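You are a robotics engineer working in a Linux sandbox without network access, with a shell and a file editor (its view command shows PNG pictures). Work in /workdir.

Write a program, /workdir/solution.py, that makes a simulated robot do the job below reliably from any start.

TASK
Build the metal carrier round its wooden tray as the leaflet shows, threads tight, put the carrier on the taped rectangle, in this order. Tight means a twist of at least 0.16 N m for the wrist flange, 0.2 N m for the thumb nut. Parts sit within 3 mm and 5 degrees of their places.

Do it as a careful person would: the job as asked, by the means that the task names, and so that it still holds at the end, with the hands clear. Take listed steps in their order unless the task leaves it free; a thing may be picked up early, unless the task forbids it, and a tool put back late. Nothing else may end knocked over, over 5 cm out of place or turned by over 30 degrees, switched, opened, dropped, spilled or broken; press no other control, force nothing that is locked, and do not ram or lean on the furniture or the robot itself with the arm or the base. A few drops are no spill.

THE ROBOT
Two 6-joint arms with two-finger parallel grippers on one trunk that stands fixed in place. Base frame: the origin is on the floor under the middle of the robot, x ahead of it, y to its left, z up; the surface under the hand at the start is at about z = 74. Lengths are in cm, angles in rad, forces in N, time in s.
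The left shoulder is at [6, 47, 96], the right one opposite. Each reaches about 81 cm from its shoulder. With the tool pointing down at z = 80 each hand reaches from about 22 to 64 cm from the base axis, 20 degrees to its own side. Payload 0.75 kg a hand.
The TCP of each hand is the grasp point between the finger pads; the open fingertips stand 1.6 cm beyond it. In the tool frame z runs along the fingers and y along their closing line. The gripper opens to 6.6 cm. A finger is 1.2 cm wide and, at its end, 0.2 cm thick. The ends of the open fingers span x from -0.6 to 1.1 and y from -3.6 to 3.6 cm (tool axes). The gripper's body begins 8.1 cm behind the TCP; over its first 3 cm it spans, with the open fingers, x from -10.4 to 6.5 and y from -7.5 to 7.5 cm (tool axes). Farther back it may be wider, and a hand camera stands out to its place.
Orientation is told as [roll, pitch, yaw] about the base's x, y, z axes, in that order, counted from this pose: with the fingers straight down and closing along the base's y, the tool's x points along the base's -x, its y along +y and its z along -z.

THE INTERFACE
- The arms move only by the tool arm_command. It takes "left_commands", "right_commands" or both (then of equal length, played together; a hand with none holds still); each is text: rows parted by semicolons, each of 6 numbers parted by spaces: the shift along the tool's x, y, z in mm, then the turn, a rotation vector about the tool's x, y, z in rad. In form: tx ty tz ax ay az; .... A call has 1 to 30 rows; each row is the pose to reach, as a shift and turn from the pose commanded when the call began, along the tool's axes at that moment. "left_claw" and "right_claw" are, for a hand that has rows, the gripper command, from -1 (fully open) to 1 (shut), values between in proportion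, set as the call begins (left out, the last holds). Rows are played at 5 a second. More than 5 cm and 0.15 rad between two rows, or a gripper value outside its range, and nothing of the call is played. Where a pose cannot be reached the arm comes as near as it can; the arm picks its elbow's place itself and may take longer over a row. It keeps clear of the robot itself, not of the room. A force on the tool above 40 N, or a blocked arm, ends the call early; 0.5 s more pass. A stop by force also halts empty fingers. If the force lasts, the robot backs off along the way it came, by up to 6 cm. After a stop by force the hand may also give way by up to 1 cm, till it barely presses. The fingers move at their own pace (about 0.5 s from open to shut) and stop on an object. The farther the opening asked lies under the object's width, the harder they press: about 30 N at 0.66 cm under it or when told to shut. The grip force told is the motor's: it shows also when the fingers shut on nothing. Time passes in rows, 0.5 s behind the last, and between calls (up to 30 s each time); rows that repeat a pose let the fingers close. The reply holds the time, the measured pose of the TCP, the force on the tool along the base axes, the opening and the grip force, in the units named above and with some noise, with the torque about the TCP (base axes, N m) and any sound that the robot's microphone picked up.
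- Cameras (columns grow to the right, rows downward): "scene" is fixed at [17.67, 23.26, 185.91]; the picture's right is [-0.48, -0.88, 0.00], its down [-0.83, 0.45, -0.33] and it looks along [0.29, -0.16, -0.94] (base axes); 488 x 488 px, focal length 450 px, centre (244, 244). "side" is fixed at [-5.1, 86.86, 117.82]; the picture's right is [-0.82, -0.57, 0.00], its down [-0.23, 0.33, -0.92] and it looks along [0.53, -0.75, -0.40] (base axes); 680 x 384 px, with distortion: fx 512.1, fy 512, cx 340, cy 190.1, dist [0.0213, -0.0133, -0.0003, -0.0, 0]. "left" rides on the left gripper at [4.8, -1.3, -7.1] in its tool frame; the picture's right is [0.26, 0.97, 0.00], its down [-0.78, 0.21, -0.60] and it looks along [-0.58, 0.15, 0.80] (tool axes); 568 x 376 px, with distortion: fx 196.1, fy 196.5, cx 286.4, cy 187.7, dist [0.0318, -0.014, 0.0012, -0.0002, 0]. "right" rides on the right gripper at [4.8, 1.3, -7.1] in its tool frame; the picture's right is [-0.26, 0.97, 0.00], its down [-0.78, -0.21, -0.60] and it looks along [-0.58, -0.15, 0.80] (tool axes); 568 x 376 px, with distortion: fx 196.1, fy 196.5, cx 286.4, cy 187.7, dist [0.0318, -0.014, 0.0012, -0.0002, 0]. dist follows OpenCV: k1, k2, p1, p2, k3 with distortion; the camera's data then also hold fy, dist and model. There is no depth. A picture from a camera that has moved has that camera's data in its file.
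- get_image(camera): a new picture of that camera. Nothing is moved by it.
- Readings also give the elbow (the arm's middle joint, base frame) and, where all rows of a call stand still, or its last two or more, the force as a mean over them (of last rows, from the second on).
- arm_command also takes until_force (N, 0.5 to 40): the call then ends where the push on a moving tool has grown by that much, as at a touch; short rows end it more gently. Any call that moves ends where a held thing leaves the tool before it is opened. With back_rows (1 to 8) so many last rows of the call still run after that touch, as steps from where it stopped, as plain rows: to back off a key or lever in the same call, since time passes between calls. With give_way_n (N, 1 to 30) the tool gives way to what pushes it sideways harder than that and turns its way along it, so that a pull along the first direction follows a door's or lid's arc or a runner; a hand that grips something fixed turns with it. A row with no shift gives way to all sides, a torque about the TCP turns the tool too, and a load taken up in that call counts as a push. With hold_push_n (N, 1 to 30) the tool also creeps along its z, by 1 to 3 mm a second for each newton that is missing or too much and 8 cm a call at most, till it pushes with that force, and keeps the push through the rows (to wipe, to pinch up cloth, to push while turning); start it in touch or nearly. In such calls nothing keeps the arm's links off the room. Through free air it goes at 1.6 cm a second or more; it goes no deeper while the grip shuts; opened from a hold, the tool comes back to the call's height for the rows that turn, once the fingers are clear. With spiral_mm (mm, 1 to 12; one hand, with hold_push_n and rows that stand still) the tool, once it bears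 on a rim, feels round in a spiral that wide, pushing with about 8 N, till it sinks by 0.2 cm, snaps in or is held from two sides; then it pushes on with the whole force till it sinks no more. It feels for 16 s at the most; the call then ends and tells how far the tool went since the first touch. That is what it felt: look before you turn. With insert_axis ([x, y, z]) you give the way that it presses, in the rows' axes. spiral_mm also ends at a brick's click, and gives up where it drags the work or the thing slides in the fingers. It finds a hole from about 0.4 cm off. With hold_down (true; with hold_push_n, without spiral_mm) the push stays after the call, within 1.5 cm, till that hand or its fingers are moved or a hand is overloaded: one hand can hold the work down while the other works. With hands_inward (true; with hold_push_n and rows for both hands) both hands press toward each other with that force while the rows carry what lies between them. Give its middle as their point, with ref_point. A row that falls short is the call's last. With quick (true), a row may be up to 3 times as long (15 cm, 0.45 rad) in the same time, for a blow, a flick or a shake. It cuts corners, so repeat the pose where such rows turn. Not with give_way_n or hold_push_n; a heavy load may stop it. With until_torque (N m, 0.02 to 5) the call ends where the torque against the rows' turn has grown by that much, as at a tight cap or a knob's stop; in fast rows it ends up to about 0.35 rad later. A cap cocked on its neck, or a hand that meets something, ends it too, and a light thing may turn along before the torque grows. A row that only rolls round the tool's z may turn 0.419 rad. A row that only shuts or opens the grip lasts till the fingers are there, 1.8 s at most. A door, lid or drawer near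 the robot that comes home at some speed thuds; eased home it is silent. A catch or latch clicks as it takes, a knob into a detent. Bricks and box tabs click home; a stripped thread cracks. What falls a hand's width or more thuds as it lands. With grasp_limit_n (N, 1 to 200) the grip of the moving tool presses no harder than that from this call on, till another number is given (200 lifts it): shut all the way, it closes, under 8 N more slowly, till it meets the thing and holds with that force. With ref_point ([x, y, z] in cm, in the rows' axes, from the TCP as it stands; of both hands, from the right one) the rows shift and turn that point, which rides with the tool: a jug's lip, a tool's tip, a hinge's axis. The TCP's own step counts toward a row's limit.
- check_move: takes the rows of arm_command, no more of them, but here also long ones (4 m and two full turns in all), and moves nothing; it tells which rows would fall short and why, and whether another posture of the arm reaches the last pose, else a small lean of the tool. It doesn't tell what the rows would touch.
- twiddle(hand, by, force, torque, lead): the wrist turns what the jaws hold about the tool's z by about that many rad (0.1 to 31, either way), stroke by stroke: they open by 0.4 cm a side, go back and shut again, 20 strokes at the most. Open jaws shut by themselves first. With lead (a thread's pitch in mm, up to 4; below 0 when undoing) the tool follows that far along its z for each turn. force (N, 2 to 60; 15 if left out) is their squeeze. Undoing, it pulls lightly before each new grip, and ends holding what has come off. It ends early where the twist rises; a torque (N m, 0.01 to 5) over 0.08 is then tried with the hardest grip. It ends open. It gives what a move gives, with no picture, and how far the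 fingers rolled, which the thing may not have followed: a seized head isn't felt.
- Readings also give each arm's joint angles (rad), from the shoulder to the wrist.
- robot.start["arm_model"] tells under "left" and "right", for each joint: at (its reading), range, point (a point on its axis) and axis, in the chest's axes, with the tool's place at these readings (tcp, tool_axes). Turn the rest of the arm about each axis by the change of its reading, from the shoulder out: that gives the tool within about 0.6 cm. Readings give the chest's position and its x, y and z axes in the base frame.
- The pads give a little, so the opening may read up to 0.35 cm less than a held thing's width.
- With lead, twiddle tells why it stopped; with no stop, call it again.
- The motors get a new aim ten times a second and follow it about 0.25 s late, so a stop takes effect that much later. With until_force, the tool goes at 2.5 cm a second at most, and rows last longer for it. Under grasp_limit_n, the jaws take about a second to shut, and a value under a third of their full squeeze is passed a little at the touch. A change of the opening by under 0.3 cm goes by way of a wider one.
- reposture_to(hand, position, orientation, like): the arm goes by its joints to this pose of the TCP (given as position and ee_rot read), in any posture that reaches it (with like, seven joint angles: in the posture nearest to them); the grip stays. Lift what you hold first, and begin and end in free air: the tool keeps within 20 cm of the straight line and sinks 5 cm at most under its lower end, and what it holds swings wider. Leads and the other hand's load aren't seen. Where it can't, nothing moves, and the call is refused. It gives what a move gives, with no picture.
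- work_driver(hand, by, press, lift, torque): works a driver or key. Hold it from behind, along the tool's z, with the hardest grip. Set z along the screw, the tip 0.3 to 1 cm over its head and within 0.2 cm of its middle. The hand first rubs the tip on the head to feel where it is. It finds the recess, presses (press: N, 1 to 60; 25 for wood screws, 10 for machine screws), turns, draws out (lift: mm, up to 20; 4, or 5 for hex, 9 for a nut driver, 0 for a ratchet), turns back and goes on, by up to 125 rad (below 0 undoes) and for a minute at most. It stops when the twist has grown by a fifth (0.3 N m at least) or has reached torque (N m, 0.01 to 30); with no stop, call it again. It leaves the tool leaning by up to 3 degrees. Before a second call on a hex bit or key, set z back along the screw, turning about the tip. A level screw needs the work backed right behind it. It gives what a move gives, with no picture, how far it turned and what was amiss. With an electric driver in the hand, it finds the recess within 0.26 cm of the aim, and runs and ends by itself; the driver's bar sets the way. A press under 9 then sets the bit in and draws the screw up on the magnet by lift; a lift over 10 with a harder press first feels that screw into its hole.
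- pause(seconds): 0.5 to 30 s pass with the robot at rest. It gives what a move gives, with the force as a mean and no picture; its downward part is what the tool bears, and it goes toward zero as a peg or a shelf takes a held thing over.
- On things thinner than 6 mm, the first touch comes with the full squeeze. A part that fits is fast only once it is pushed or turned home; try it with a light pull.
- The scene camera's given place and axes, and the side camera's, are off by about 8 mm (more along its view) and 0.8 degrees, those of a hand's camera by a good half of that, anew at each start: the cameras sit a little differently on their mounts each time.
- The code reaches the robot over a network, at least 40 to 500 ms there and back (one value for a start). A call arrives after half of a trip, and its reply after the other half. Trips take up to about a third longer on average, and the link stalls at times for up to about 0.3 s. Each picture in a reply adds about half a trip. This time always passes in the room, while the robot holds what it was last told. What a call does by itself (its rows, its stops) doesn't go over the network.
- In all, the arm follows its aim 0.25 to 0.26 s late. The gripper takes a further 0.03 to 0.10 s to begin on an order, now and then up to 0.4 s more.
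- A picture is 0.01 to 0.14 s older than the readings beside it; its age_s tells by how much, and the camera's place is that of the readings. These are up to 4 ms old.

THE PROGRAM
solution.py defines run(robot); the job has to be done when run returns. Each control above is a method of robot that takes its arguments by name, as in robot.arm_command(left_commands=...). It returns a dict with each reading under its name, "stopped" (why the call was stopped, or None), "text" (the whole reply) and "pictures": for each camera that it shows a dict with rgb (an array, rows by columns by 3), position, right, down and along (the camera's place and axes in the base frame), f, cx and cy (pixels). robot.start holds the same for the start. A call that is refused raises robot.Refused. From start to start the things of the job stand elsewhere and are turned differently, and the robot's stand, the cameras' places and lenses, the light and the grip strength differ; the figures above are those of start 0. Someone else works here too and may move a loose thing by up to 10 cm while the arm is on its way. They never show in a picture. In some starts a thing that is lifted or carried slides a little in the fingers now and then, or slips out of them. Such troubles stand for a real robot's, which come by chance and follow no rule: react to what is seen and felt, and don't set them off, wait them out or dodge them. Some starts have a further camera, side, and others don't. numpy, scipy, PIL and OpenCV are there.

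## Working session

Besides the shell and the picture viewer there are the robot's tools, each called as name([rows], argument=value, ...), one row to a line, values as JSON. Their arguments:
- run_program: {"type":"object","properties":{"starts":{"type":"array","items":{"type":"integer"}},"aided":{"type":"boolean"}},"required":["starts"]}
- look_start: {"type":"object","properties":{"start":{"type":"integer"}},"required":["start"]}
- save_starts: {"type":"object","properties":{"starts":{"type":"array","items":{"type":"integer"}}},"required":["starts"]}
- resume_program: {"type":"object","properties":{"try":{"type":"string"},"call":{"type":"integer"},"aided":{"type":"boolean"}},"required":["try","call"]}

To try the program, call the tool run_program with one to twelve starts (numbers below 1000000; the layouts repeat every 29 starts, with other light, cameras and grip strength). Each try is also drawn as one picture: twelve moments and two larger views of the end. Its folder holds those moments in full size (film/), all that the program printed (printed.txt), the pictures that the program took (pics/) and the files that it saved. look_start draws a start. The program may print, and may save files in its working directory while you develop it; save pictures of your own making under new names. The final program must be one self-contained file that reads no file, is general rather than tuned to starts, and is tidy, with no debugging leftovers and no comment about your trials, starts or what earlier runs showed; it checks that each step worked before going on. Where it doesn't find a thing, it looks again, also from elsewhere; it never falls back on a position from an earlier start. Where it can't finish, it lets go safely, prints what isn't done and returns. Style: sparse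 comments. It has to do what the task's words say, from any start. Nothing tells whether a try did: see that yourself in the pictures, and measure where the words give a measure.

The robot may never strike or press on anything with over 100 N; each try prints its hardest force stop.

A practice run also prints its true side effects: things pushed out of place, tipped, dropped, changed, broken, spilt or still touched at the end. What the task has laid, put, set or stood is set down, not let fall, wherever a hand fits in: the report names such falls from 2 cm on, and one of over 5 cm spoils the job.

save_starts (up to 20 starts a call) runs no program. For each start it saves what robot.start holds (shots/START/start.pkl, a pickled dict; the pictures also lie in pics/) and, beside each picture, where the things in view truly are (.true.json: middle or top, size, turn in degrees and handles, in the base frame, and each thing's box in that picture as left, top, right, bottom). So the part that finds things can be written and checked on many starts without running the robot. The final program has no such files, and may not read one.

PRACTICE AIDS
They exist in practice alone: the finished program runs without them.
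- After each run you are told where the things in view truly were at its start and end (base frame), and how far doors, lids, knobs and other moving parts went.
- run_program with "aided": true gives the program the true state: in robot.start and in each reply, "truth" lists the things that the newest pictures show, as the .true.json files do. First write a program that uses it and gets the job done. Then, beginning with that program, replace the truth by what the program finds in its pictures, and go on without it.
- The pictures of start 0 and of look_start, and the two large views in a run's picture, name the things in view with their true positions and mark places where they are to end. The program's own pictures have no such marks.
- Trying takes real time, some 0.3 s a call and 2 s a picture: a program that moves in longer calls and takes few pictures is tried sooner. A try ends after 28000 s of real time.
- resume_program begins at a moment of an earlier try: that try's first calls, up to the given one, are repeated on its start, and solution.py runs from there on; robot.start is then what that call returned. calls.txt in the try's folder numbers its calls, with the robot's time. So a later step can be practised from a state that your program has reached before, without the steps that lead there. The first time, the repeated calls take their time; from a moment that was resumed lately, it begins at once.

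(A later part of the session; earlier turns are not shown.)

```bash
cd /workdir && cat src/i_hands.py src/j_carrier.py
```

```text
# ---------------------------------------------------------------- taking and putting

class Grips:
    """Ways to hold a thing: tool poses in its frame that bring a point of the pads to one of the given points.

    Shut with a skew on a flat thing, the pads bring it into line with them once it is free: that is held.
    """

    def __init__(self, points, yaws, leans, width, gape, above, pad, skews=(0,), askew=20.0, extra=0.0, press=0.0):
        k, yaw, lean, self.skew = grid(range(len(points)), yaws, np.radians(leans), np.radians(skews)).T
        points, canted = np.array(points, float)[k.astype(int)], Rz(yaw) @ Rx(self.skew)
        points[:, 2] += np.maximum((TIP[2] - pad[2]) * (np.cos(lean) - 1) + 0.46 * np.abs(np.sin(lean)), 0)
        self.pose, self.held = (Pose(points - R @ pad, R) for R in (canted @ Ry(lean) @ DOWN, Rz(yaw) @ Ry(lean) @ DOWN))
        self.up, self.cost = canted[:, :, 2], extra + 2 * lean ** 2 + askew * np.abs(self.skew)
        self.width, self.gape, self.above, self.pad, self.press = width, gape, above, pad, press

    def __getitem__(self, i):
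        some = copy.copy(self)
        for name in ("pose", "held", "up", "cost", "skew"):
            setattr(some, name, getattr(self, name)[i])
        return some

    def over(self, pose, height):
        return pose @ self.pose.shifted(height * self.up)


ENDS, ACROSS, ROUND = (0, PI), (-PI / 2, PI / 2), np.arange(24) * PI / 12
LEANS, FAR = np.arange(-45, 46, 15), (-30, -15, 15, 25, 35, 42, 48, 54, 59)
HANDLES = Grips(grid((-HANDLE, HANDLE), (0, -2, 2), [HANDLE_Z]), ACROSS, LEANS[1:-1], 0.95, 3.0, 2.2, vec(0.3, 0, 0.3),
                np.outer(SIDES, (7, 18, 28, 37, 46, 55)).ravel(), 1.0)
HANDLES.cost += 0.5 * np.abs(HANDLES.pose(HANDLES.pad)[:, 1])
PLATES = Grips(grid([0], (-2.8, -1.9, 1.9, 2.8), [14.15]), ACROSS, LEANS, 0.38, 2.2, 2.1, vec(0.43, 0, 0.65),
               (0, -6, 6, -12, 12, -18, 18, -24, 24, -29, 29))
PLATES.cost += np.abs(PLATES.pose(PLATES.pad)[:, 1]) * np.where(PLATES.skew, 1.5, 0.3)
GRIPS = {
    "carrier": HANDLES[HANDLES.up[:, 0] * HANDLES.pose.p[:, 0] > 0],
    "tray": Grips([(0, s * 8.745, 1.63) for s in SIDES], ENDS, LEANS, 0.35, 1.4, 1.4, vec(0.43, 0, 1.1)),
    "cartridge": Grips([(x, 0, -0.08) for x in (-0.8, -2, -3.2, 0.2)], ENDS, LEANS, 1.85, 2.9, 1.6, vec(0.43, 0, 1.3),
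                       (0, -6, 6), 40.0, press=0.15),
    "plate": PLATES,
    "head": Grips([(0, 0, 2.0)], ENDS, LEANS, 3.55, 5.2, 3.2, vec(0.43, 0, 0.7)),
    "nut": Grips([(0, 0, 1.0)], ROUND, [0], 2.45, 3.8, 1.6, vec(0, 0, 0.85)),
    "flange": Grips([(0, 0, 3.1)], ROUND, [0], 4.1, 5.6, 2.1, vec(0, 0, 0.3)),
    "coupler": Grips([(0, 0, 1.8)], ROUND, [0], 1.45, 3.0, 2.5, vec(0.3, 0, 0.5)),
}
FETCHING = {
    "head": Grips([(0, 0, 4.0)], ROUND, FAR[2:], 0.55, 2.0, 1.5, vec(0.43, 0, 1.1), extra=8),
    "nut": Grips([(0, 0, 1.0)], ROUND, FAR, 2.45, 3.8, 1.6, vec(0.43, 0, 1.1)),
    "flange": Grips([(0, 0, 3.1)], ROUND, FAR, 4.1, 5.6, 1.9, vec(0.43, 0, 0.8)),
    "coupler": Grips([(0, 0, z) for z in (2.0, 2.6)], ROUND, FAR, 1.4, 3.0, 1.9, vec(0.43, 0, 0.9)),
}
IN_HAND = spread(0.12, 0.05, 0.12, 0.01, 0.025, 0.01)
WEIGHTS = {"tray": 0.8, "cartridge": 0.6, "plate": 1.6, "head": 4.0}


def variants(thing):
    """The turns about the upright that leave a thing as it is."""
    return Pose(R=Rz(np.arange(0, 2 * PI - 0.01, thing.period or PI / 12)))


class Hands(Bench):
    """Picks things up, sets them down, and passes them over the table from arm to arm."""

    def effort(self, arm, poses, height):
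        return np.maximum(arm.strain(poses), arm.strain(poses.shifted(height * EZ)))

    def passable(self, arm, room, poses, way):
        """Which tool poses the hand can come to from that far off."""
        free, way = np.ones(len(poses.p), bool), way + 0 * poses.p
        for share in (0, 0.4, 1):
            free[free] = room(joints(arm.name, poses[free].shifted(share * way[free]))) > -0.03
        return free

    def usable(self, arm, thing, grips, pose):
        """Those of the grips by which an arm can take a thing at that pose, the cheapest first."""
        grips, height = grips[:], grips.above + 1
        grips.cost = grips.cost + self.effort(arm, pose @ grips.pose, height)
        grips = grips[np.argsort(grips.cost)[:min(160, np.isfinite(grips.cost).sum())]]
        room = self.room(arm, *[thing] * (thing is not self.carrier), width=grips.gape)
        return grips[self.passable(arm, room, pose @ grips.pose, height * grips.up @ pose.R.T)]

    def landing(self, arm, thing, grips, targets, height, gape):
        """Cost, grip and target of the cheapest way to put a thing, held by one of the grips, at one of the targets."""
        k, g = grid(range(len(targets.p)), range(len(grips.cost))).T.astype(int)
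        poses = targets[k] @ grips.held[g]
        cost = grips.cost[g] + self.effort(arm, poses, height)
        order = np.argsort(cost)[:np.isfinite(cost).sum()]
        room = self.room(arm, thing, width=gape - 0.35)
        for some in np.split(order, range(24, len(order), 24)):
            for i in some[self.passable(arm, room, poses[some], height * EZ)]:
                return cost[i], grips[g[i]], k[i]
        return np.inf, None, None

    def come_to(self, arm, thing, grip):
        """Brings the open fingers round a thing."""
        if abs(arm.width - grip.gape) > 0.2:
            arm.jaws(grip.gape)
        self.travel(arm, grip.over(thing.pose, grip.above + 1))
        for _ in range(3):
            self.measure([self.picture(arm)], thing)
            goal, over = (grip.over(thing.pose, height) for height in (0, grip.above))
            if not np.isfinite(arm.strain(goal)) or self.room(arm, thing, width=grip.gape)(joints(arm.name, goal)[None]) < -0.3:
                raise Trouble(f"the {thing.name} has to be taken another way")
            near = norm((arm.pose.p - over.p)[:2]) < 0.5 + norm(grip.up[:2])
            arm.line(over, 0.8)
            if near:
                break
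        arm.settle(over, within=0.15, height=0.4, tries=3)
        if not any(arm.line(goal, 0.6, free=False) and arm.pose.p[2] < goal.p[2] + 0.4 for _ in range(2)):
            raise Trouble(f"the fingers do not get round the {thing.name}")
        arm.settle(goal, within=0.11, height=0.12 + grip.press, tries=4)
        if grip.press:
            arm.line(arm.pose.shifted(-grip.press * EZ), 0.3, free=False)

    def grasp(self, arm, thing, grip):
        self.come_to(arm, thing, grip)
        gently = grip.skew and thing in self.plates
        arm.jaws(0, 8 if gently else 5, grasp_limit_n=8 if gently else 200)
        if not -0.35 < arm.width - grip.width < 0.3 + 2 * abs(grip.skew) * bool(gently):
            raise Trouble(f"the fingers miss the {thing.name}")
        arm.grip = grip

    def take(self, arm, thing, grip, lift=3.8):
        self.grasp(arm, thing, grip)
        thing.origin = copy.copy(thing)
        rel = grip.held.inv if grip.skew else arm.pose.inv @ thing.pose
        rel = rel.shifted(-rel(grip.held(grip.pad))[1] * EY)
        swing = lever(rel.p - grip.pad)
        thing.ride(arm, rel, swing @ IN_HAND @ swing.T * (1 if thing.period else 0.3))
        arm.bear(WEIGHTS.get(thing.name, 0.3))
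        arm.rise(lift, 0.5)
        if grip.skew:
            arm.jaws(0, 4, grasp_limit_n=200)
        self.check_hold(arm)
        self.measure([self.picture(arm)], thing)

    def let_go(self, arm, opening, height):
        arm.bear(0)
        arm.rest()
        arm.jaws(opening, 4, grasp_limit_n=200)
        arm.rise(height, 0.6)

    def set_down(self, arm, target):
        thing = self.holding(arm)
        self.travel(arm, (target @ thing.rel.inv).shifted(2.8 * EZ))
        self.check_hold(arm)
        self.measure([self.picture(arm)], thing)
        goal = target @ thing.rel.inv
        arm.line(goal.shifted(0.8 * EZ), 0.8)
        arm.line(goal.shifted(-0.25 * EZ), 0.35, free=False)
        thing.stand(thing.pose)
        self.let_go(arm, arm.grip.gape, arm.grip.above + 1)
        self.measure([self.picture(arm)], thing)

    def free_spots(self, thing, keep_out=()):
        """Poses at which a thing would stand clear of the table's edge, of the other things and of these shapes."""
        lo, hi = self.table.min(0), self.table.max(0)
        at = grid(np.arange(lo[0], hi[0], 2.0), np.arange(lo[1], hi[1], 2.0), np.arange(0, thing.period or 0.1, PI / 12))
        at = at[np.min([norm(at[:, :2] - s[:2], axis=1) for s in SHOULDER.values()], 0) < 66]
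        x, y = thing.shape.boxes[0, 1, :2]
        line, spots = np.linspace((y - x, 0, 1), (x - y, 0, 1), 1 + int(x - y)), flat(*at.T)
        spots = spots[self.inland(spots(line)).min(1) > y + 1.5]
        boxes = boxes_of([(t.shape, t.pose) for t in self.placed(thing, *self.arms)] + list(keep_out))
        return spots[np.concatenate([box_gaps(boxes, spots[i:i + 300](line), y) for i in range(0, len(spots.p), 300)]) > 2.3]

    def relay(self, thing, taker, suits=lambda pose: True, keep_out=()):
        """Moves a thing to where the taker gets it best, or else nearer to that arm; tells whether it could."""
        spots, turns = self.free_spots(thing, keep_out), variants(thing)[::1 if thing.period else 2]
        worth = np.min([g.cost + taker.strain(spots @ g.pose) for g in GRIPS[thing.name][::1 if thing.period else 6]], 0)
        worth = np.minimum(worth + 0.02 * norm(spots.p - thing.pose.p, axis=1), norm(spots.p - SHOULDER[taker.name], axis=1) / 3)
        plans = []
        for arm, kind in itertools.product(self.arms, (GRIPS, FETCHING)):
            grips = self.usable(arm, thing, kind[thing.name], thing.pose) if thing.name in kind else ()
            if not thing.period:
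                grips = grips[np.sort(np.unique(grips.held.R[:, 2].round(2), axis=0, return_index=True)[1])]
            near = np.flatnonzero(norm((spots.p - SHOULDER[arm.name])[:, :2], axis=1) < 73)
            near = near[np.argsort(worth[near])[:700]]
            for grip in grips[:6]:
                cost = worth[near] + 0.4 * (grip.cost + arm.strain(spots[near][:, None] @ turns @ grip.held).min(1))
                plans += [(c, i, arm, grip) for c, i in zip(cost, near) if c < np.inf]
        tried, chosen = [], None
        for _, i, arm, grip in sorted(plans, key=lambda plan: plan[0]):
            key = np.r_[spots.p[i, :2], 8 * spots[i].yaw, 9 * (arm is taker), 9 * grip.held.R[2]]
            if tried and norm(key - tried, axis=1).min() < 3.5:
                continue
            tried.append(key)
            k = self.landing(arm, thing, grip[None], spots[i] @ turns, 2.5, grip.gape)[2]
            if k is not None and suits(spots[i]):
                chosen = arm, grip, spots[i] @ turns[k]
                break
            if k is not None and not chosen and norm(spots.p[i] - thing.pose.p) > 6:
                chosen = arm, grip, spots[i] @ turns[k]
            if len(tried) > (80 if chosen else 400):
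                break
        if chosen:
            arm, grip, target = chosen
            self.take(arm, thing, grip)
            self.set_down(arm, target)
        return bool(chosen)


# ---------------------------------------------------------------- sliding the carrier

FOOT = np.array([(-10.6, -9.4), (-4, -10.8), (4, -10.8), (10.6, -9.4), (10.6, -5), (13.6, -4.5), (13.6, 4.5), (10.6, 5),
                 (10.6, 9.4), (-10.6, 9.4), (-10.6, 5), (-13.6, 4.5), (-13.6, -4.5), (-10.6, -5)])
FOOT = np.r_[np.linspace(FOOT, np.roll(FOOT, 1, 0), 4, endpoint=False).reshape(-1, 2), grid((-5, 5), (-5, 5))]
FOOT = np.c_[FOOT, np.full(len(FOOT), 0.2)]


def glide(*poses):
    """Table poses in small steps from one of these to the next."""
    out = [np.r_[poses[0].p[:2], poses[0].yaw][None]]
    for pose in poses[1:]:
        last = out[-1][-1]
        d = np.r_[pose.p[:2] - last[:2], wrap(pose.yaw - last[2])]
        out.append(np.linspace(last, last + d, 2 + int(norm(d * (1, 1, 13)) / 0.7))[1:])
    return flat(*np.vstack(out).T)


def trail(start, goal, side, bow):
    """Table poses along a curve on which the carrier follows the handle on that side like a trailer."""
    t = np.linspace(0, 1, 90)[:, None]
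    pull = side * norm(goal.p - start.p) / 3
    a, b, c, d = start.p, start.p + bow[0] * pull * start.R[:, 0], goal.p - bow[1] * pull * goal.R[:, 0], goal.p
    at = (1 - t) ** 3 * a + 3 * t * (1 - t) ** 2 * b + 3 * t * t * (1 - t) * c + t ** 3 * d
    heading = side * ((1 - t) ** 2 * (b - a) + 2 * t * (1 - t) * (c - b) + t * t * (d - c))
    return flat(*at.T[:2], np.arctan2(heading[:, 1], heading[:, 0]))


class Mover(Hands):
    """Slides the carrier over the table by its handles."""

    def loose(self):
        return [t for t in (self.head, self.flange, *self.nuts, *self.couplers) if t.mark]

    def berth(self, poses):
        """The gap between the carrier at these poses and the table's edge or the things that stay where they are."""
        boxes = boxes_of((t.shape, t.pose) for t in self.placed(self.carrier, *self.arms, *self.loose()))
        gaps = [box_gaps(boxes, poses[i:i + 200](FOOT), 0) for i in range(0, len(poses.p), 200)]
        return np.minimum(np.concatenate(gaps), self.inland(poses.p) - 10.5)

    def course(self, goal, tries=1):
        """Of so many free paths for the carrier the one with the least in its way, or None."""
        start, paths = self.carrier.pose, []
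        need = min(1.5, self.berth(start[None])[0] - 0.2, self.berth(goal[None])[0] - 0.2)
        for wide in np.linspace(0, 9, 30):
            middle = start.nudged(0.5 * goal.minus(start) + wide * rng.normal(size=6) * (1, 1, 0, 0, 0, 0.04))
            path = glide(start, middle, goal)
            if len(paths) < tries and self.berth(path).min() > need:
                paths.append(path)
        return min(paths, key=lambda path: len(path.p) + 25 * len(self.in_way(path)), default=None)

    def swept(self, path):
        return [(self.carrier.shape, pose) for pose in path[::-3]]

    def in_way(self, path):
        boxes = boxes_of(self.swept(path))
        return [t for t in self.loose() if box_gaps(boxes, t.pose(t.shape.balls()[:, :3]), t.shape.balls()[:, 3]) < 1.2]

    def towing(self, path, side=0):
        """The arm and grip that take the carrier farthest along a path, and through how many of its poses."""
        plans = []
        for arm in self.arms:
            grips = self.usable(arm, self.carrier, GRIPS["carrier"], path[0])
            for grip in grips[side * grips.pose.p[:, 0] >= 0]:
                cost = grip.cost + arm.strain(path @ grip.pose)
                n = np.argmax(np.r_[cost, np.inf] > max(7, cost[0] + 1))
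                plans.append((cost[:n].max() - 30 * n / len(cost), n, arm, grip))
        best = None
        for score, n, arm, grip in sorted(plans, key=lambda plan: plan[0])[:40]:
            if best and best[0] <= score:
                break
            gaps = self.room(arm, self.carrier, width=grip.gape)(joints(arm.name, path[:n] @ grip.pose))
            free = np.argmax(np.r_[gaps, -9] < min(0.8, gaps[0] - 0.2))
            score += 30 * (n - free) / len(path.p)
            if free >= min(5, len(path.p)) and not (best and best[0] <= score):
                best = score, arm, grip, free
        return best and best[1:]

    def drag(self, path, side=0, within=0.6):
        """Slides the carrier along a path for as far as one grip takes it and it keeps to the path."""
        carrier = self.carrier
        plan = self.towing(path, side) or self.towing(path)
        if not plan:
            raise Trouble("neither hand gets at the carrier's handles")
        arm, grip, n = plan
        self.grasp(arm, carrier, grip)
        rel, handle = carrier.pose.inv @ arm.pose, grip.pose(grip.pad)

        def pull(poses):
            done = arm.follow([np.r_[[arm.angles], joints(arm.name, poses @ rel)]], 0.7, free=False)
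            carrier.stand(arm.pose @ rel.inv, 0.6, 0.06)
            self.measure([self.picture(arm)], carrier)
            return done and arm.width > 0.5 and norm(arm.pose(grip.pad) - carrier.pose(handle)) < 1.5

        try:
            for i in range(1, n, 20):
                stretch_of = path[i:min(i + 20, n)]
                if not pull(stretch_of) or norm(carrier.pose.minus(stretch_of[-1]) * (1, 1, 0, 0, 0, 13)) > 3.5:
                    return
            lead = np.zeros(3)
            for _ in range(4 * (n == len(path.p))):
                miss = (path[-1](handle) - carrier.pose(handle)) * (1, 1, 0)
                lead = lead + 0.8 * miss
                if norm(miss) < within or not pull(glide(carrier.pose, path[-1].shifted(lead))[1:]):
                    return
        finally:
            arm.rest()
            arm.jaws(grip.gape, 4)
            arm.line(arm.pose.shifted((grip.above + 0.5) * carrier.pose.R @ grip.up), 0.8, free=False)

    def review(self):
        """Makes sure from above that the loose things still are where they were."""
        for arm in self.arms:
            self.park(arm)
        view = self.picture(self.scene)
        for thing in [t for t in (self.carrier, self.tray, *self.loose()) if t.mark]:
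            fit = self.fit(view, thing, thing.pose, thing.mark.cov + spread(0.3, 0.3, 0.01, 0.001, 0.001, 0.01), True)
            if (fit.part < 0.3 or fit.share + fit.tint < 1.4) and not self.confirm(thing):
                thing.lose()
                self.find(thing)

    def shift_carrier(self, goal):
        path, drags = None, 0
        for _ in range(12):
            if norm(goal.minus(self.carrier.pose) * (1, 1, 0, 0, 0, 13)) < 1.6 + 0.5 * drags:
                return
            self.review()
            path = path or self.course(goal, 12)
            if path is None:
                raise Trouble("the carrier has no free way")
            blocking = self.in_way(path)
            if not blocking:
                self.drag(path)
                drags += 1
            if not any([self.relay(thing, self.builder, keep_out=self.swept(path)) for thing in blocking]):
                path = None
        raise Trouble("the carrier does not get to its place")

    def station(self, cost, suits):
        """The cheapest free place for the carrier that suits; cost rates an array of poses."""
        now = self.carrier.pose
        spots = flat(*grid(np.arange(26, 66, 1.5), np.arange(-45, 46, 1.5), now.yaw + np.arange(-7, 8) * PI / 12).T)
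        price = cost(spots) + 0.03 * norm(spots.p - now.p, axis=1) + 0.8 * np.abs(wrap(spots.yaw - now.yaw))
        order = np.argsort(price)[:min(9000, np.isfinite(price).sum())]
        spots, price = spots[order], price[order]
        gap = self.berth(spots)
        price = np.where(gap > 1.2, price + np.maximum(3.5 - gap, 0), np.inf)
        for i in peaks(np.c_[spots.p, 12 * spots.R[:, :2, 0]], -price, 2.5, 60):
            if self.course(spots[i]) is not None:
                with self.supposing():
                    for thing in self.in_way(spots[i][None]):
                        thing.lose()
                    self.carrier.stand(spots[i])
                    if suits():
                        return spots[i]
        raise Trouble("there is no place to build the carrier")

    def deliver(self):
        """Slides the carrier onto the middle of the rectangle."""
        carrier, handles = self.carrier, vec((-HANDLE, 0, 0), (HANDLE, 0, 0))
        self.confirm(self.tape)
        for _ in range(12):
            goals = self.tape.pose @ variants(self.tape) @ Pose((0, 0.7, 0))
            start = carrier.pose
            goal = goals[np.argmax(goals.R[:, :, 0] @ start.R[:, 0])]
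            misses = norm((goal(handles) - start(handles))[:, :2], axis=1)
            if misses.max() < 0.3:
                return
            path, side = glide(start, goal), SIDES[misses.argmax()]
            if norm(goal.p - start.p) > 12:
                side = np.sign((goal.p - start.p) @ goal.R[:, 0])
                paths = [trail(start, goal, side, bow) for bow in grid((1, 0.7, 0.45), (1, 1.4))]
                path = max(paths, key=lambda poses: min(self.berth(poses).min(), 1))
                if self.berth(path).min() < 0:
                    path, side = self.course(goal), 0
            self.drag(path, side, 0.12)
            view = self.look(carrier.pose.p + 6 * EZ, 30, 38) if norm(goal.p - carrier.pose.p) < 6 else None
            if view:
                self.spot(view, self.tape)
                self.measure([view], carrier)
        raise Trouble("the carrier does not come to rest on the rectangle")
```

```bash
cd /workdir && cat src/k_job.py
```

```text
# ---------------------------------------------------------------- the job

TOP = FRAME + 15.0
HOVER, STROKE, LEAD, WRIST_FRICTION = 0.7, 2.85, 0.1, 0.055
SEARCH = np.r_[[(0, 0, 0)] * 2, circle((0, 0, 0), 0.11, 5)[[0, 2, 4, 1, 3]], circle((0, 0, 0), 0.2, 5)[[0, 2, 4, 1, 3]]]
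SEATED = spread(0.1, 0.1, 0.03, 0.002, 0.002, 0.01)


class Seat:
    """The place of a part on its base.

    The part first meets something at the height of the mouth and slides down to that of the floor. Its points have to
    be brought within so much of their places, or else it is swayed by so much along x and y. The fingers open to gape.
    A thread has to come to that twist.
    """

    def __init__(self, base, at, mouth, points, within, gape, yaw=0.0, play=SEATED, floor=0.0, sway=(0.25, 0.25),
                 watched=False, twist=0.0):
        self.base, self.rel, self.mouth, self.floor, self.play = base, Pose(at, Rz(yaw)), mouth, floor, play
        self.points, self.within, self.sway, self.gape = np.array(points, float), within, sway, gape
        self.watched, self.twist, self.thing = watched, twist, None

    @property
    def pose(self):
        return self.base.pose @ self.rel

    def nearest(self, thing, pose):
        """The seated pose that is nearest to a pose of the thing."""
        rel = self.pose.inv @ pose
        if thing.name == "cartridge":
            return self.pose @ Pose(R=Rx(np.arctan2(rel.R[2, 1], rel.R[2, 2])))
        return self.pose @ Pose(R=Rz(rel.yaw - (wrap(rel.yaw, thing.period) if thing.period else 0)))

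    def miss(self, thing):
        """How a thing lies off the seat, in the seat's axes."""
        return both(self.pose.R.T) @ thing.pose.minus(self.nearest(thing, thing.pose))

    def holds(self, thing):
        miss = self.miss(thing)
        return np.abs(miss[:2]).max() < 0.6 and -0.45 < miss[2] < self.floor + 0.3 and norm(miss[3:]) < 0.065

    def adopt(self, thing, play):
        """Lets a thing ride on the base where it is, turned by its symmetry to match the seat."""
        thing.ride(self.base, self.base.pose.inv @ thing.pose @ self.nearest(thing, thing.pose).inv @ self.pose, play)


class Job(Mover):
    def __init__(self, robot):
        super().__init__(robot)
        self.builder, self.witness, self.undone = self.left, [], []
        carrier, head, axis = self.carrier, self.head, [(0, 0, 0)]
        self.tray_seat = Seat(carrier, (0, 0, FRAME), 2.1, oblong(7.3, 6, 0), 0.08, 1.2, sway=(0.5, 0.4), watched=True)
        self.grooves = [Seat(self.tray, (0, PITCH * (i - 2), 1.35), 1.85, [(-6.8, 0, 0), (6.8, 0, 0)], 0.09,
                             2.8 if i % 4 else 2.3, PI * i, IN_GROOVE, sway=(0.4, 0.2)) for i in range(5)]
        self.slots = [Seat(carrier, (s * SLOT, 0, FRAME), 2.15, [(0, -6, 0), (0, 6, 0)], 0.08, 1.4, sway=(0.6, 0),
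                           play=spread(0.04, 0.08, 0.03, 0.003, 0.02, 0.005), watched=True) for s in SIDES]
        self.head_seat = Seat(carrier, (0, 0, TOP), ROD_TOP - TOP, [(-ROD, 0, 0), (ROD, 0, 0)], 0.06, 5.2, sway=(0.4, 0.4),
                              play=spread(0.03, 0.03, 0.04, 0.01, 0.003, 0.003), watched=True)
        self.rods = [Seat(head, (s * ROD, 0, 0.78), ROD_TOP - TOP - 0.78, axis, 0.05, 3.3, floor=0.6, twist=0.2) for s in SIDES]
        self.stud = Seat(head, (0, 0, 3.26), 1.34, axis, 0.05, 5.2, floor=0.55, twist=0.16)
        self.nipples = [Seat(head, (s * NIPPLE, 0, 3.16), 1.14, axis, 0.05, 2.6, floor=0.45) for s in SIDES]

    def prepare(self):
        self.survey()
        for arm in self.arms:
            self.calibrate(arm, 6)
        for thing in self.missing():
            self.find(thing)
        self.builder = min(self.arms, key=lambda arm: norm(self.pad.pose.p - SHOULDER[arm.name]))
        for thing in self.loose():
            if not any(s.mark is thing.mark and s.eye is not self.scene for s in self.sightings) and not self.confirm(thing):
                self.mistakes.append((thing, thing.pose.p))
                thing.mark = None
                self.find(thing)
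        self.find_tips()

    def find_tips(self):
        """Sees which way each cartridge points."""
        unsure = [t for t in self.cartridges if t.base is self.pad]
        for _ in range(5):
            view = self.look(self.pad.pose.p + EZ, 22, 30)
            if view and self.spot(view, self.pad):
                for thing in list(unsure):
                    play = turned(thing.play, self.pad.pose.R)
                    fits = [self.fit(view, thing, pose, 2 * play) for pose in thing.pose @ Pose(R=Rz(ENDS))]
                    worse, better = sorted(fits, key=lambda fit: fit.score)
                    if better.part > 0.6 and better.score > max(0.95, worse.score + 0.15):
                        thing.ride(self.pad, thing.home @ Pose(R=Rz(ENDS[fits.index(better)])), thing.play)
                        unsure.remove(thing)
            if not unsure:
                return
        raise Trouble("the cartridges are not made out")

    def route_to(self, thing, seat, pose=None):
        """Cost and grip of the builder's cheapest way to take a thing straight to a seat."""
        grips = self.usable(self.builder, thing, GRIPS[thing.name], pose or thing.pose)
        grips = grips if thing.period else grips[:1]
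        return self.landing(self.builder, thing, grips, seat.pose @ variants(thing), seat.mouth + 1.5, seat.gape)[:2]

    def fetch(self, things, seat):
        """Gets one of the things into the builder's hand, held so that it can go to the seat."""
        for _ in range(4):
            cost, grip, thing = min(((*self.route_to(t, seat), t) for t in things), key=lambda plan: plan[0])
            if cost < (7 if thing.name in FETCHING else np.inf):
                return self.take(self.builder, thing, grip)
            movable = sorted((t for t in things if t.name in FETCHING), key=lambda t: norm(t.pose.p - seat.pose.p))
            if not any(self.relay(t, self.builder, lambda pose: self.route_to(t, seat, pose)[0] < 5.5) for t in movable):
                break
        if not grip:
            raise Trouble(f"the {things[0].name} cannot be brought to its place")
        self.take(self.builder, thing, grip)

    def bring(self, arm, thing, seat):
        grip = copy.copy(arm.grip)
        grip.held, targets = thing.rel.inv, seat.pose @ variants(thing)
        k = self.landing(arm, thing, grip[None], targets, seat.mouth + 1.5, seat.gape)[2]
        if k is None:
            k = np.argmin(self.effort(arm, targets @ thing.rel.inv, seat.mouth + 1.5))
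        self.travel(arm, (targets[k] @ thing.rel.inv).shifted((seat.mouth + 2.3) * EZ))

    def watch(self, arm, thing):
        """Brings the other hand's camera to where it sees a held thing from the side."""
        def rate(sights):
            edge_on = np.maximum(0.5 - np.abs(unit(sights) @ thing.pose.R[:, 0]), 0) * upright
            return 50 * (unit(sights)[:, 2] - 0.6) ** 2 + 25 * edge_on + 0.3 * norm(sights, axis=1)

        upright, other = thing in self.plates, self.other(arm)
        other.jaws(OPEN, 2)
        self.witness = [other] * bool(self.approach(thing.pose.p + 3 * upright * EZ, 22, 38, [other], 1.0, rate))

    def sight(self, arm, thing, seat):
        """The tool's pose with the thing seated, by what the cameras show of both."""
        self.check_hold(arm)
        self.measure([self.picture(eye) for eye in self.witness + [arm]], thing, seat.base)
        return seat.nearest(thing, thing.pose) @ thing.rel.inv

    def align(self, arm, thing, seat):
        """Brings a thing near the mouth of its seat; gives the tool's pose with the thing seated."""
        for _ in range(4):
            goal = self.sight(arm, thing, seat)
            over, points = goal.shifted((seat.mouth + HOVER) * EZ), thing.rel(seat.points)
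            miss = over(points) - arm.pose(points)
            if np.abs(miss).max() < 0.65:
                break
            if miss[:, 2].max() > 0.3:
                arm.rise(miss[:, 2].max() + 0.2)
            arm.line(over.shifted(0.2 * EZ), 0.6)
        return goal

    def feel(self, arm, thing, seat):
        """Sways a thing to and fro through its place under a light push."""
        t = np.linspace(0, 1, 31)[1:, None]
        bearing = PI * t + rng.uniform(0, PI)
        path = np.sin(6 * PI * t) * np.c_[np.cos(bearing), np.sin(bearing)] if seat.sway[1] else np.sin(4 * PI * t) * (1, 0)
        path = (path * seat.sway) @ seat.pose.R[:, :2].T
        down = thing.pose.p - arm.pose(-WRIST * EZ)
        arm.press(3)
        arm.sway(np.cross(down, path) / (down @ down))

    def lower(self, arm, thing, seat, goal):
        """Goes down by short stages, feeling round where it is held up; tells whether it got to the floor."""
        def height():
            return (arm.pose @ thing.rel).p[2] - (goal @ thing.rel).p[2]

        patience = 2 if thing.period else 1
        for _ in range(16):
            before = height()
            arm.line(goal.shifted(max(before - 0.75, seat.floor - 0.3) * EZ), 0.3, free=False)
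            if arm.snapped or height() < seat.floor + 0.28 - 0.1 * (height() < before - 0.1):
                return True
            if height() > before - 0.2:
                if not patience:
                    return False
                patience -= 1
                self.feel(arm, thing, seat)
        return False

    def click(self, arm):
        """Pushes a coupler on, harder each time, and tries it with a light pull."""
        for force in (5, 8, 11):
            if not arm.snapped:
                arm.press(force)
        arm.rest()
        if arm.snapped:
            arm.dip(arm.pose.p[2] + 0.3)
        return arm.snapped

    def insert(self, arm, thing, seat):
        """Dips a thing into the mouth of its seat, again and again round it if need be, and lowers it."""
        for offset in SEARCH:
            arm.snapped = False
            goal = self.align(arm, thing, seat).shifted(offset)
            mouth = goal.shifted((seat.mouth - 0.1) * EZ)
            arm.settle(mouth, thing.rel(seat.points), seat.within, 0.2, 10, HOVER, 0.015)
            arm.dip(mouth.p[2] - 0.5)
            if self.lower(arm, thing, seat, goal):
                if seat in self.nipples:
                    if self.click(arm):
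                        return thing.put(seat.nearest(thing, thing.pose))
                else:
                    self.sight(arm, thing, seat)
                    if seat.holds(thing):
                        return
            arm.rise(goal.p[2] + seat.mouth + HOVER + 0.2 - arm.pose.p[2], 0.5)
        raise Trouble(f"the {thing.name} does not go into its place")

    def inspect(self, thing, seat):
        """Makes sure that a thing that has been let go sits right, looking from elsewhere if it does not seem to."""
        views = [self.picture(eye) for eye in self.witness + [self.builder]]
        for more in (True, True, False):
            try:
                self.measure(views, thing)
                if seat.holds(thing):
                    return
            except Unseen:
                if not more:
                    raise
            if more:
                thing.rel = thing.home
                views = list(filter(None, [self.look(thing.pose.p + EZ, 14 + thing.radius, 22 + thing.radius)])) or views
        raise Trouble(f"the {thing.name} does not sit right")

    def install(self, things, seat):
        """Takes one of the things to a seat, and sees that it is there."""
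        arm, self.witness = self.builder, []
        if not self.holding(arm):
            self.fetch([t for t in things if t.on(self.carrier)] or things, seat)
        thing = self.holding(arm)
        self.bring(arm, thing, seat)
        if seat.watched:
            self.watch(arm, thing)
        self.insert(arm, thing, seat)
        if seat in self.slots:
            arm.settle(seat.nearest(thing, thing.pose) @ thing.rel.inv, within=0.08, height=0.5, lean=0.03)
        seat.adopt(thing, 4 * SEATED + seat.play + spread(0, 0, 0.3 * seat.floor, 0, 0, 0))
        self.let_go(arm, seat.gape, arm.grip.above + 1)
        self.inspect(thing, seat)
        thing.home, thing.play, seat.thing = seat.rel.shifted(seat.floor * bool(seat.twist) * EZ), seat.play, thing

    def poise(self, seat, spun, aside=0.0):
        """Brings the open fingers round a screwed part, with the wrist rolled so far and the part aside of its axis."""
        arm, thing, grips = self.builder, seat.thing, GRIPS[seat.thing.name][:]
        grips.gape, grips.pad, grips.pose = seat.gape, grips.pad + aside * EX, grips.pose @ Pose(-aside * EX)
        rolls = SIGN[arm.name] * (joints(arm.name, thing.pose @ grips.pose)[:, 5] - arm.x[5])
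        grip = grips[np.argmin(np.abs(rolls - spun))]
        self.come_to(arm, thing, grip)
        return grip

    def screw(self, seat, gap=-1.0):
        """Runs a part down its thread stroke by stroke, till that gap is left or it is snug."""
        arm, thing = self.builder, seat.thing
        thing.play = seat.play + spread(0, 0, 0.1, 0, 0, 0)
        grip = self.poise(seat, 0.15 - STROKE)
        for _ in range(13):
            arm.jaws(0, 4)
            start, height = arm.spun, thing.home.p[2] - seat.rel.p[2]
            if abs(arm.width - grip.width) > 0.3:
                break
            angle = min(STROKE - start, 2 * PI * max(height - gap, 0) / LEAD)
            snug = not arm.roll(angle, 0.4 if height > 0.15 else 0.28, until_torque=0.12) or arm.twist > 0.19
            drop = LEAD * (arm.spun - start) / (2 * PI)
            thing.rel = thing.home = thing.home.shifted(-min(height, drop) * EZ)
            if snug or height - drop < gap + 0.02:
                return self.let_go(arm, seat.gape, grip.above + 1)
            arm.jaws(seat.gape)
            arm.roll(-STROKE - arm.spun)
            with contextlib.suppress(Unseen):
                self.measure([self.picture(arm)], thing)
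            arm.settle(Pose((thing.pose @ grip.pose).p, Rz(arm.pose.yaw + PI) @ DOWN), [grip.pad], 0.12, 0.2, 4, lean=0.025)
        self.let_go(arm, seat.gape, grip.above + 1)
        raise Trouble(f"the {thing.name} does not run down its thread")

    def wrench(self, seat):
        """Turns a snug part on by small steps, in the middle of the pads.

        Gives the twist that it took, and whether that is ample or all that the fingers can give.
        """
        arm, felt, narrowest, done = self.builder, [0.0, 0.0], OPEN, False
        grip = self.poise(seat, -1.0, TIP[0])
        arm.jaws(0, 5)
        while len(felt) < 16 and abs(arm.width - grip.width) < 0.3 and not done:
            narrowest = min(narrowest, arm.width)
            arm.roll(0.1, 0.04, 4, TIP[0])
            felt.append(arm.twist - WRIST_FRICTION)
            done = min(felt[-2:]) > seat.twist + 0.1
            if arm.width > narrowest + 0.035 and max(felt) > 0.8 * seat.twist and not done:
                done = arm.roll(0.38, about=TIP[0])
        self.let_go(arm, seat.gape, grip.above + 1)
        return np.sort(felt)[-2:].mean(), done

    def tighten(self, seat):
        best = 0.0
        for _ in range(5):
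            twist, done = self.wrench(seat)
            best = max(best, twist)
            if done and best > seat.twist:
                break
            if twist < 0.08:
                self.screw(seat)
        self.witness, seat.floor, seat.thing.home = [], 0.05, seat.rel
        self.inspect(seat.thing, seat)
        if best < seat.twist:
            self.undone.append(f"a {seat.thing.name} took a twist of only {best:.2f} N m")

    def fasten(self, things, seats):
        """Screws parts on. None is tightened before all are down, as one nut alone would lever the head up."""
        for seat in seats:
            self.fill(things, seats[:1 + seats.index(seat)])
            self.persist(self.screw, seat, -1.0 if seat is seats[-1] else 0.17)
        for seat in seats[:-1]:
            self.persist(self.screw, seat)
        for seat in seats:
            self.persist(self.tighten, seat)

    def recover(self, trouble):
        """Frees the hands of what they do not hold, and finds again what has gone astray."""
        for arm in self.arms:
            if arm not in self.parked:
                if not self.holding(arm) and arm.width < 1.2:
                    arm.jaws(1.4)
                if self.room(arm)(arm.angles[None]) < 0.5:
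                    arm.rise(2.5)
        if isinstance(trouble, Unseen) and trouble.thing.stack[0].mark and not self.confirm(trouble.thing.stack[0]):
            trouble.thing.stack[0].lose()
        for thing in self.missing():
            self.find(thing)

    def persist(self, step, *args):
        for _ in range(5):
            try:
                return step(*args)
            except Trouble as trouble:
                self.recover(trouble)
        step(*args)

    def fill(self, things, seats):
        for seat in seats:
            if not seat.thing:
                self.persist(self.install, [t for t in things if all(s.thing is not t for s in seats)], seat)

    def place_for_tray(self):
        arm, seat = self.builder, self.tray_seat

        def cost(spots):
            grips = self.usable(arm, self.tray, GRIPS["tray"], self.tray.pose)
            seats = spots[:, None] @ seat.rel @ variants(self.tray)
            return np.min([g.cost + arm.strain(seats @ g.held).min(1) for g in grips] + [np.full(len(spots.p), 99)], 0)

        if self.route_to(self.tray, seat)[0] > 8:
            self.shift_carrier(self.station(cost, lambda: self.route_to(self.tray, seat)[0] < 6))

    def framed(self):
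        return self.supposing(*zip(self.plates, self.slots), (self.head, self.head_seat))

    def gather(self, station):
        """Fetches early the parts that the carrier, built at that place, would cut off."""
        def reached(pose):
            with self.supposing(*zip(self.plates, self.slots)) if thing is self.head else self.framed():
                self.carrier.stand(station)
                return any(self.usable(arm, thing, kind[thing.name], pose).cost.size
                           for arm in self.arms for kind in (GRIPS, FETCHING))

        for thing in 2 * self.loose():
            if not reached(thing.pose):
                self.relay(thing, self.builder, reached, self.swept(self.course(station, 12) or station[None]))

    def place_for_building(self):
        def cost(spots):
            wrists = spots(vec((-ROD, 0, TOP + 5 + WRIST), (ROD, 0, TOP + 5 + WRIST), (0, 0, TOP + 9 + WRIST)))
            reach = norm(wrists - SHOULDER[self.builder.name], axis=2)
            askew = 2 * np.abs(wrap(spots.yaw - self.tape.pose.yaw, PI))
            return np.where(reach.max(1) < 58, ((np.maximum(reach - 51, 0) / 2.5) ** 2).sum(1) + askew, np.inf)

        def suits():
            if not all(self.route_to(thing, seat)[1] for thing, seat in zip(self.cartridges, self.grooves)):
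                return False
            with self.supposing():
                for seat in self.slots:
                    cost, plate = min(((self.route_to(t, seat)[0], t) for t in self.plates if t.on(self.rack)),
                                      key=lambda plan: plan[0])
                    plate.ride(seat.base, seat.rel, seat.play)
                    if cost == np.inf:
                        return False
            with self.framed():
                return self.towing(glide(self.carrier.pose, self.carrier.pose.shifted(8 * unit(self.tape.pose.p - self.carrier.pose.p))))

        station = self.station(cost, suits)
        self.gather(station)
        self.shift_carrier(station)
        self.gather(self.carrier.pose)

    def steps(self):
        return [("finding the parts", self.prepare),
                ("room for the tray", lambda: self.persist(self.place_for_tray)),
                ("the tray", lambda: self.fill([self.tray], [self.tray_seat])),
                ("room for building", lambda: self.persist(self.place_for_building)),
                ("the cartridges", lambda: self.fill(self.cartridges, self.grooves)),
                ("the side plates", lambda: self.fill(self.plates, self.slots)),
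                ("the head", lambda: self.fill([self.head], [self.head_seat])),
                ("the thumb nuts", lambda: self.fasten(self.nuts, self.rods)),
                ("the flange", lambda: self.fasten([self.flange], [self.stud])),
                ("the couplers", lambda: self.fill(self.couplers, self.nipples)),
                ("the carrier onto the rectangle", lambda: self.persist(self.deliver))]
```

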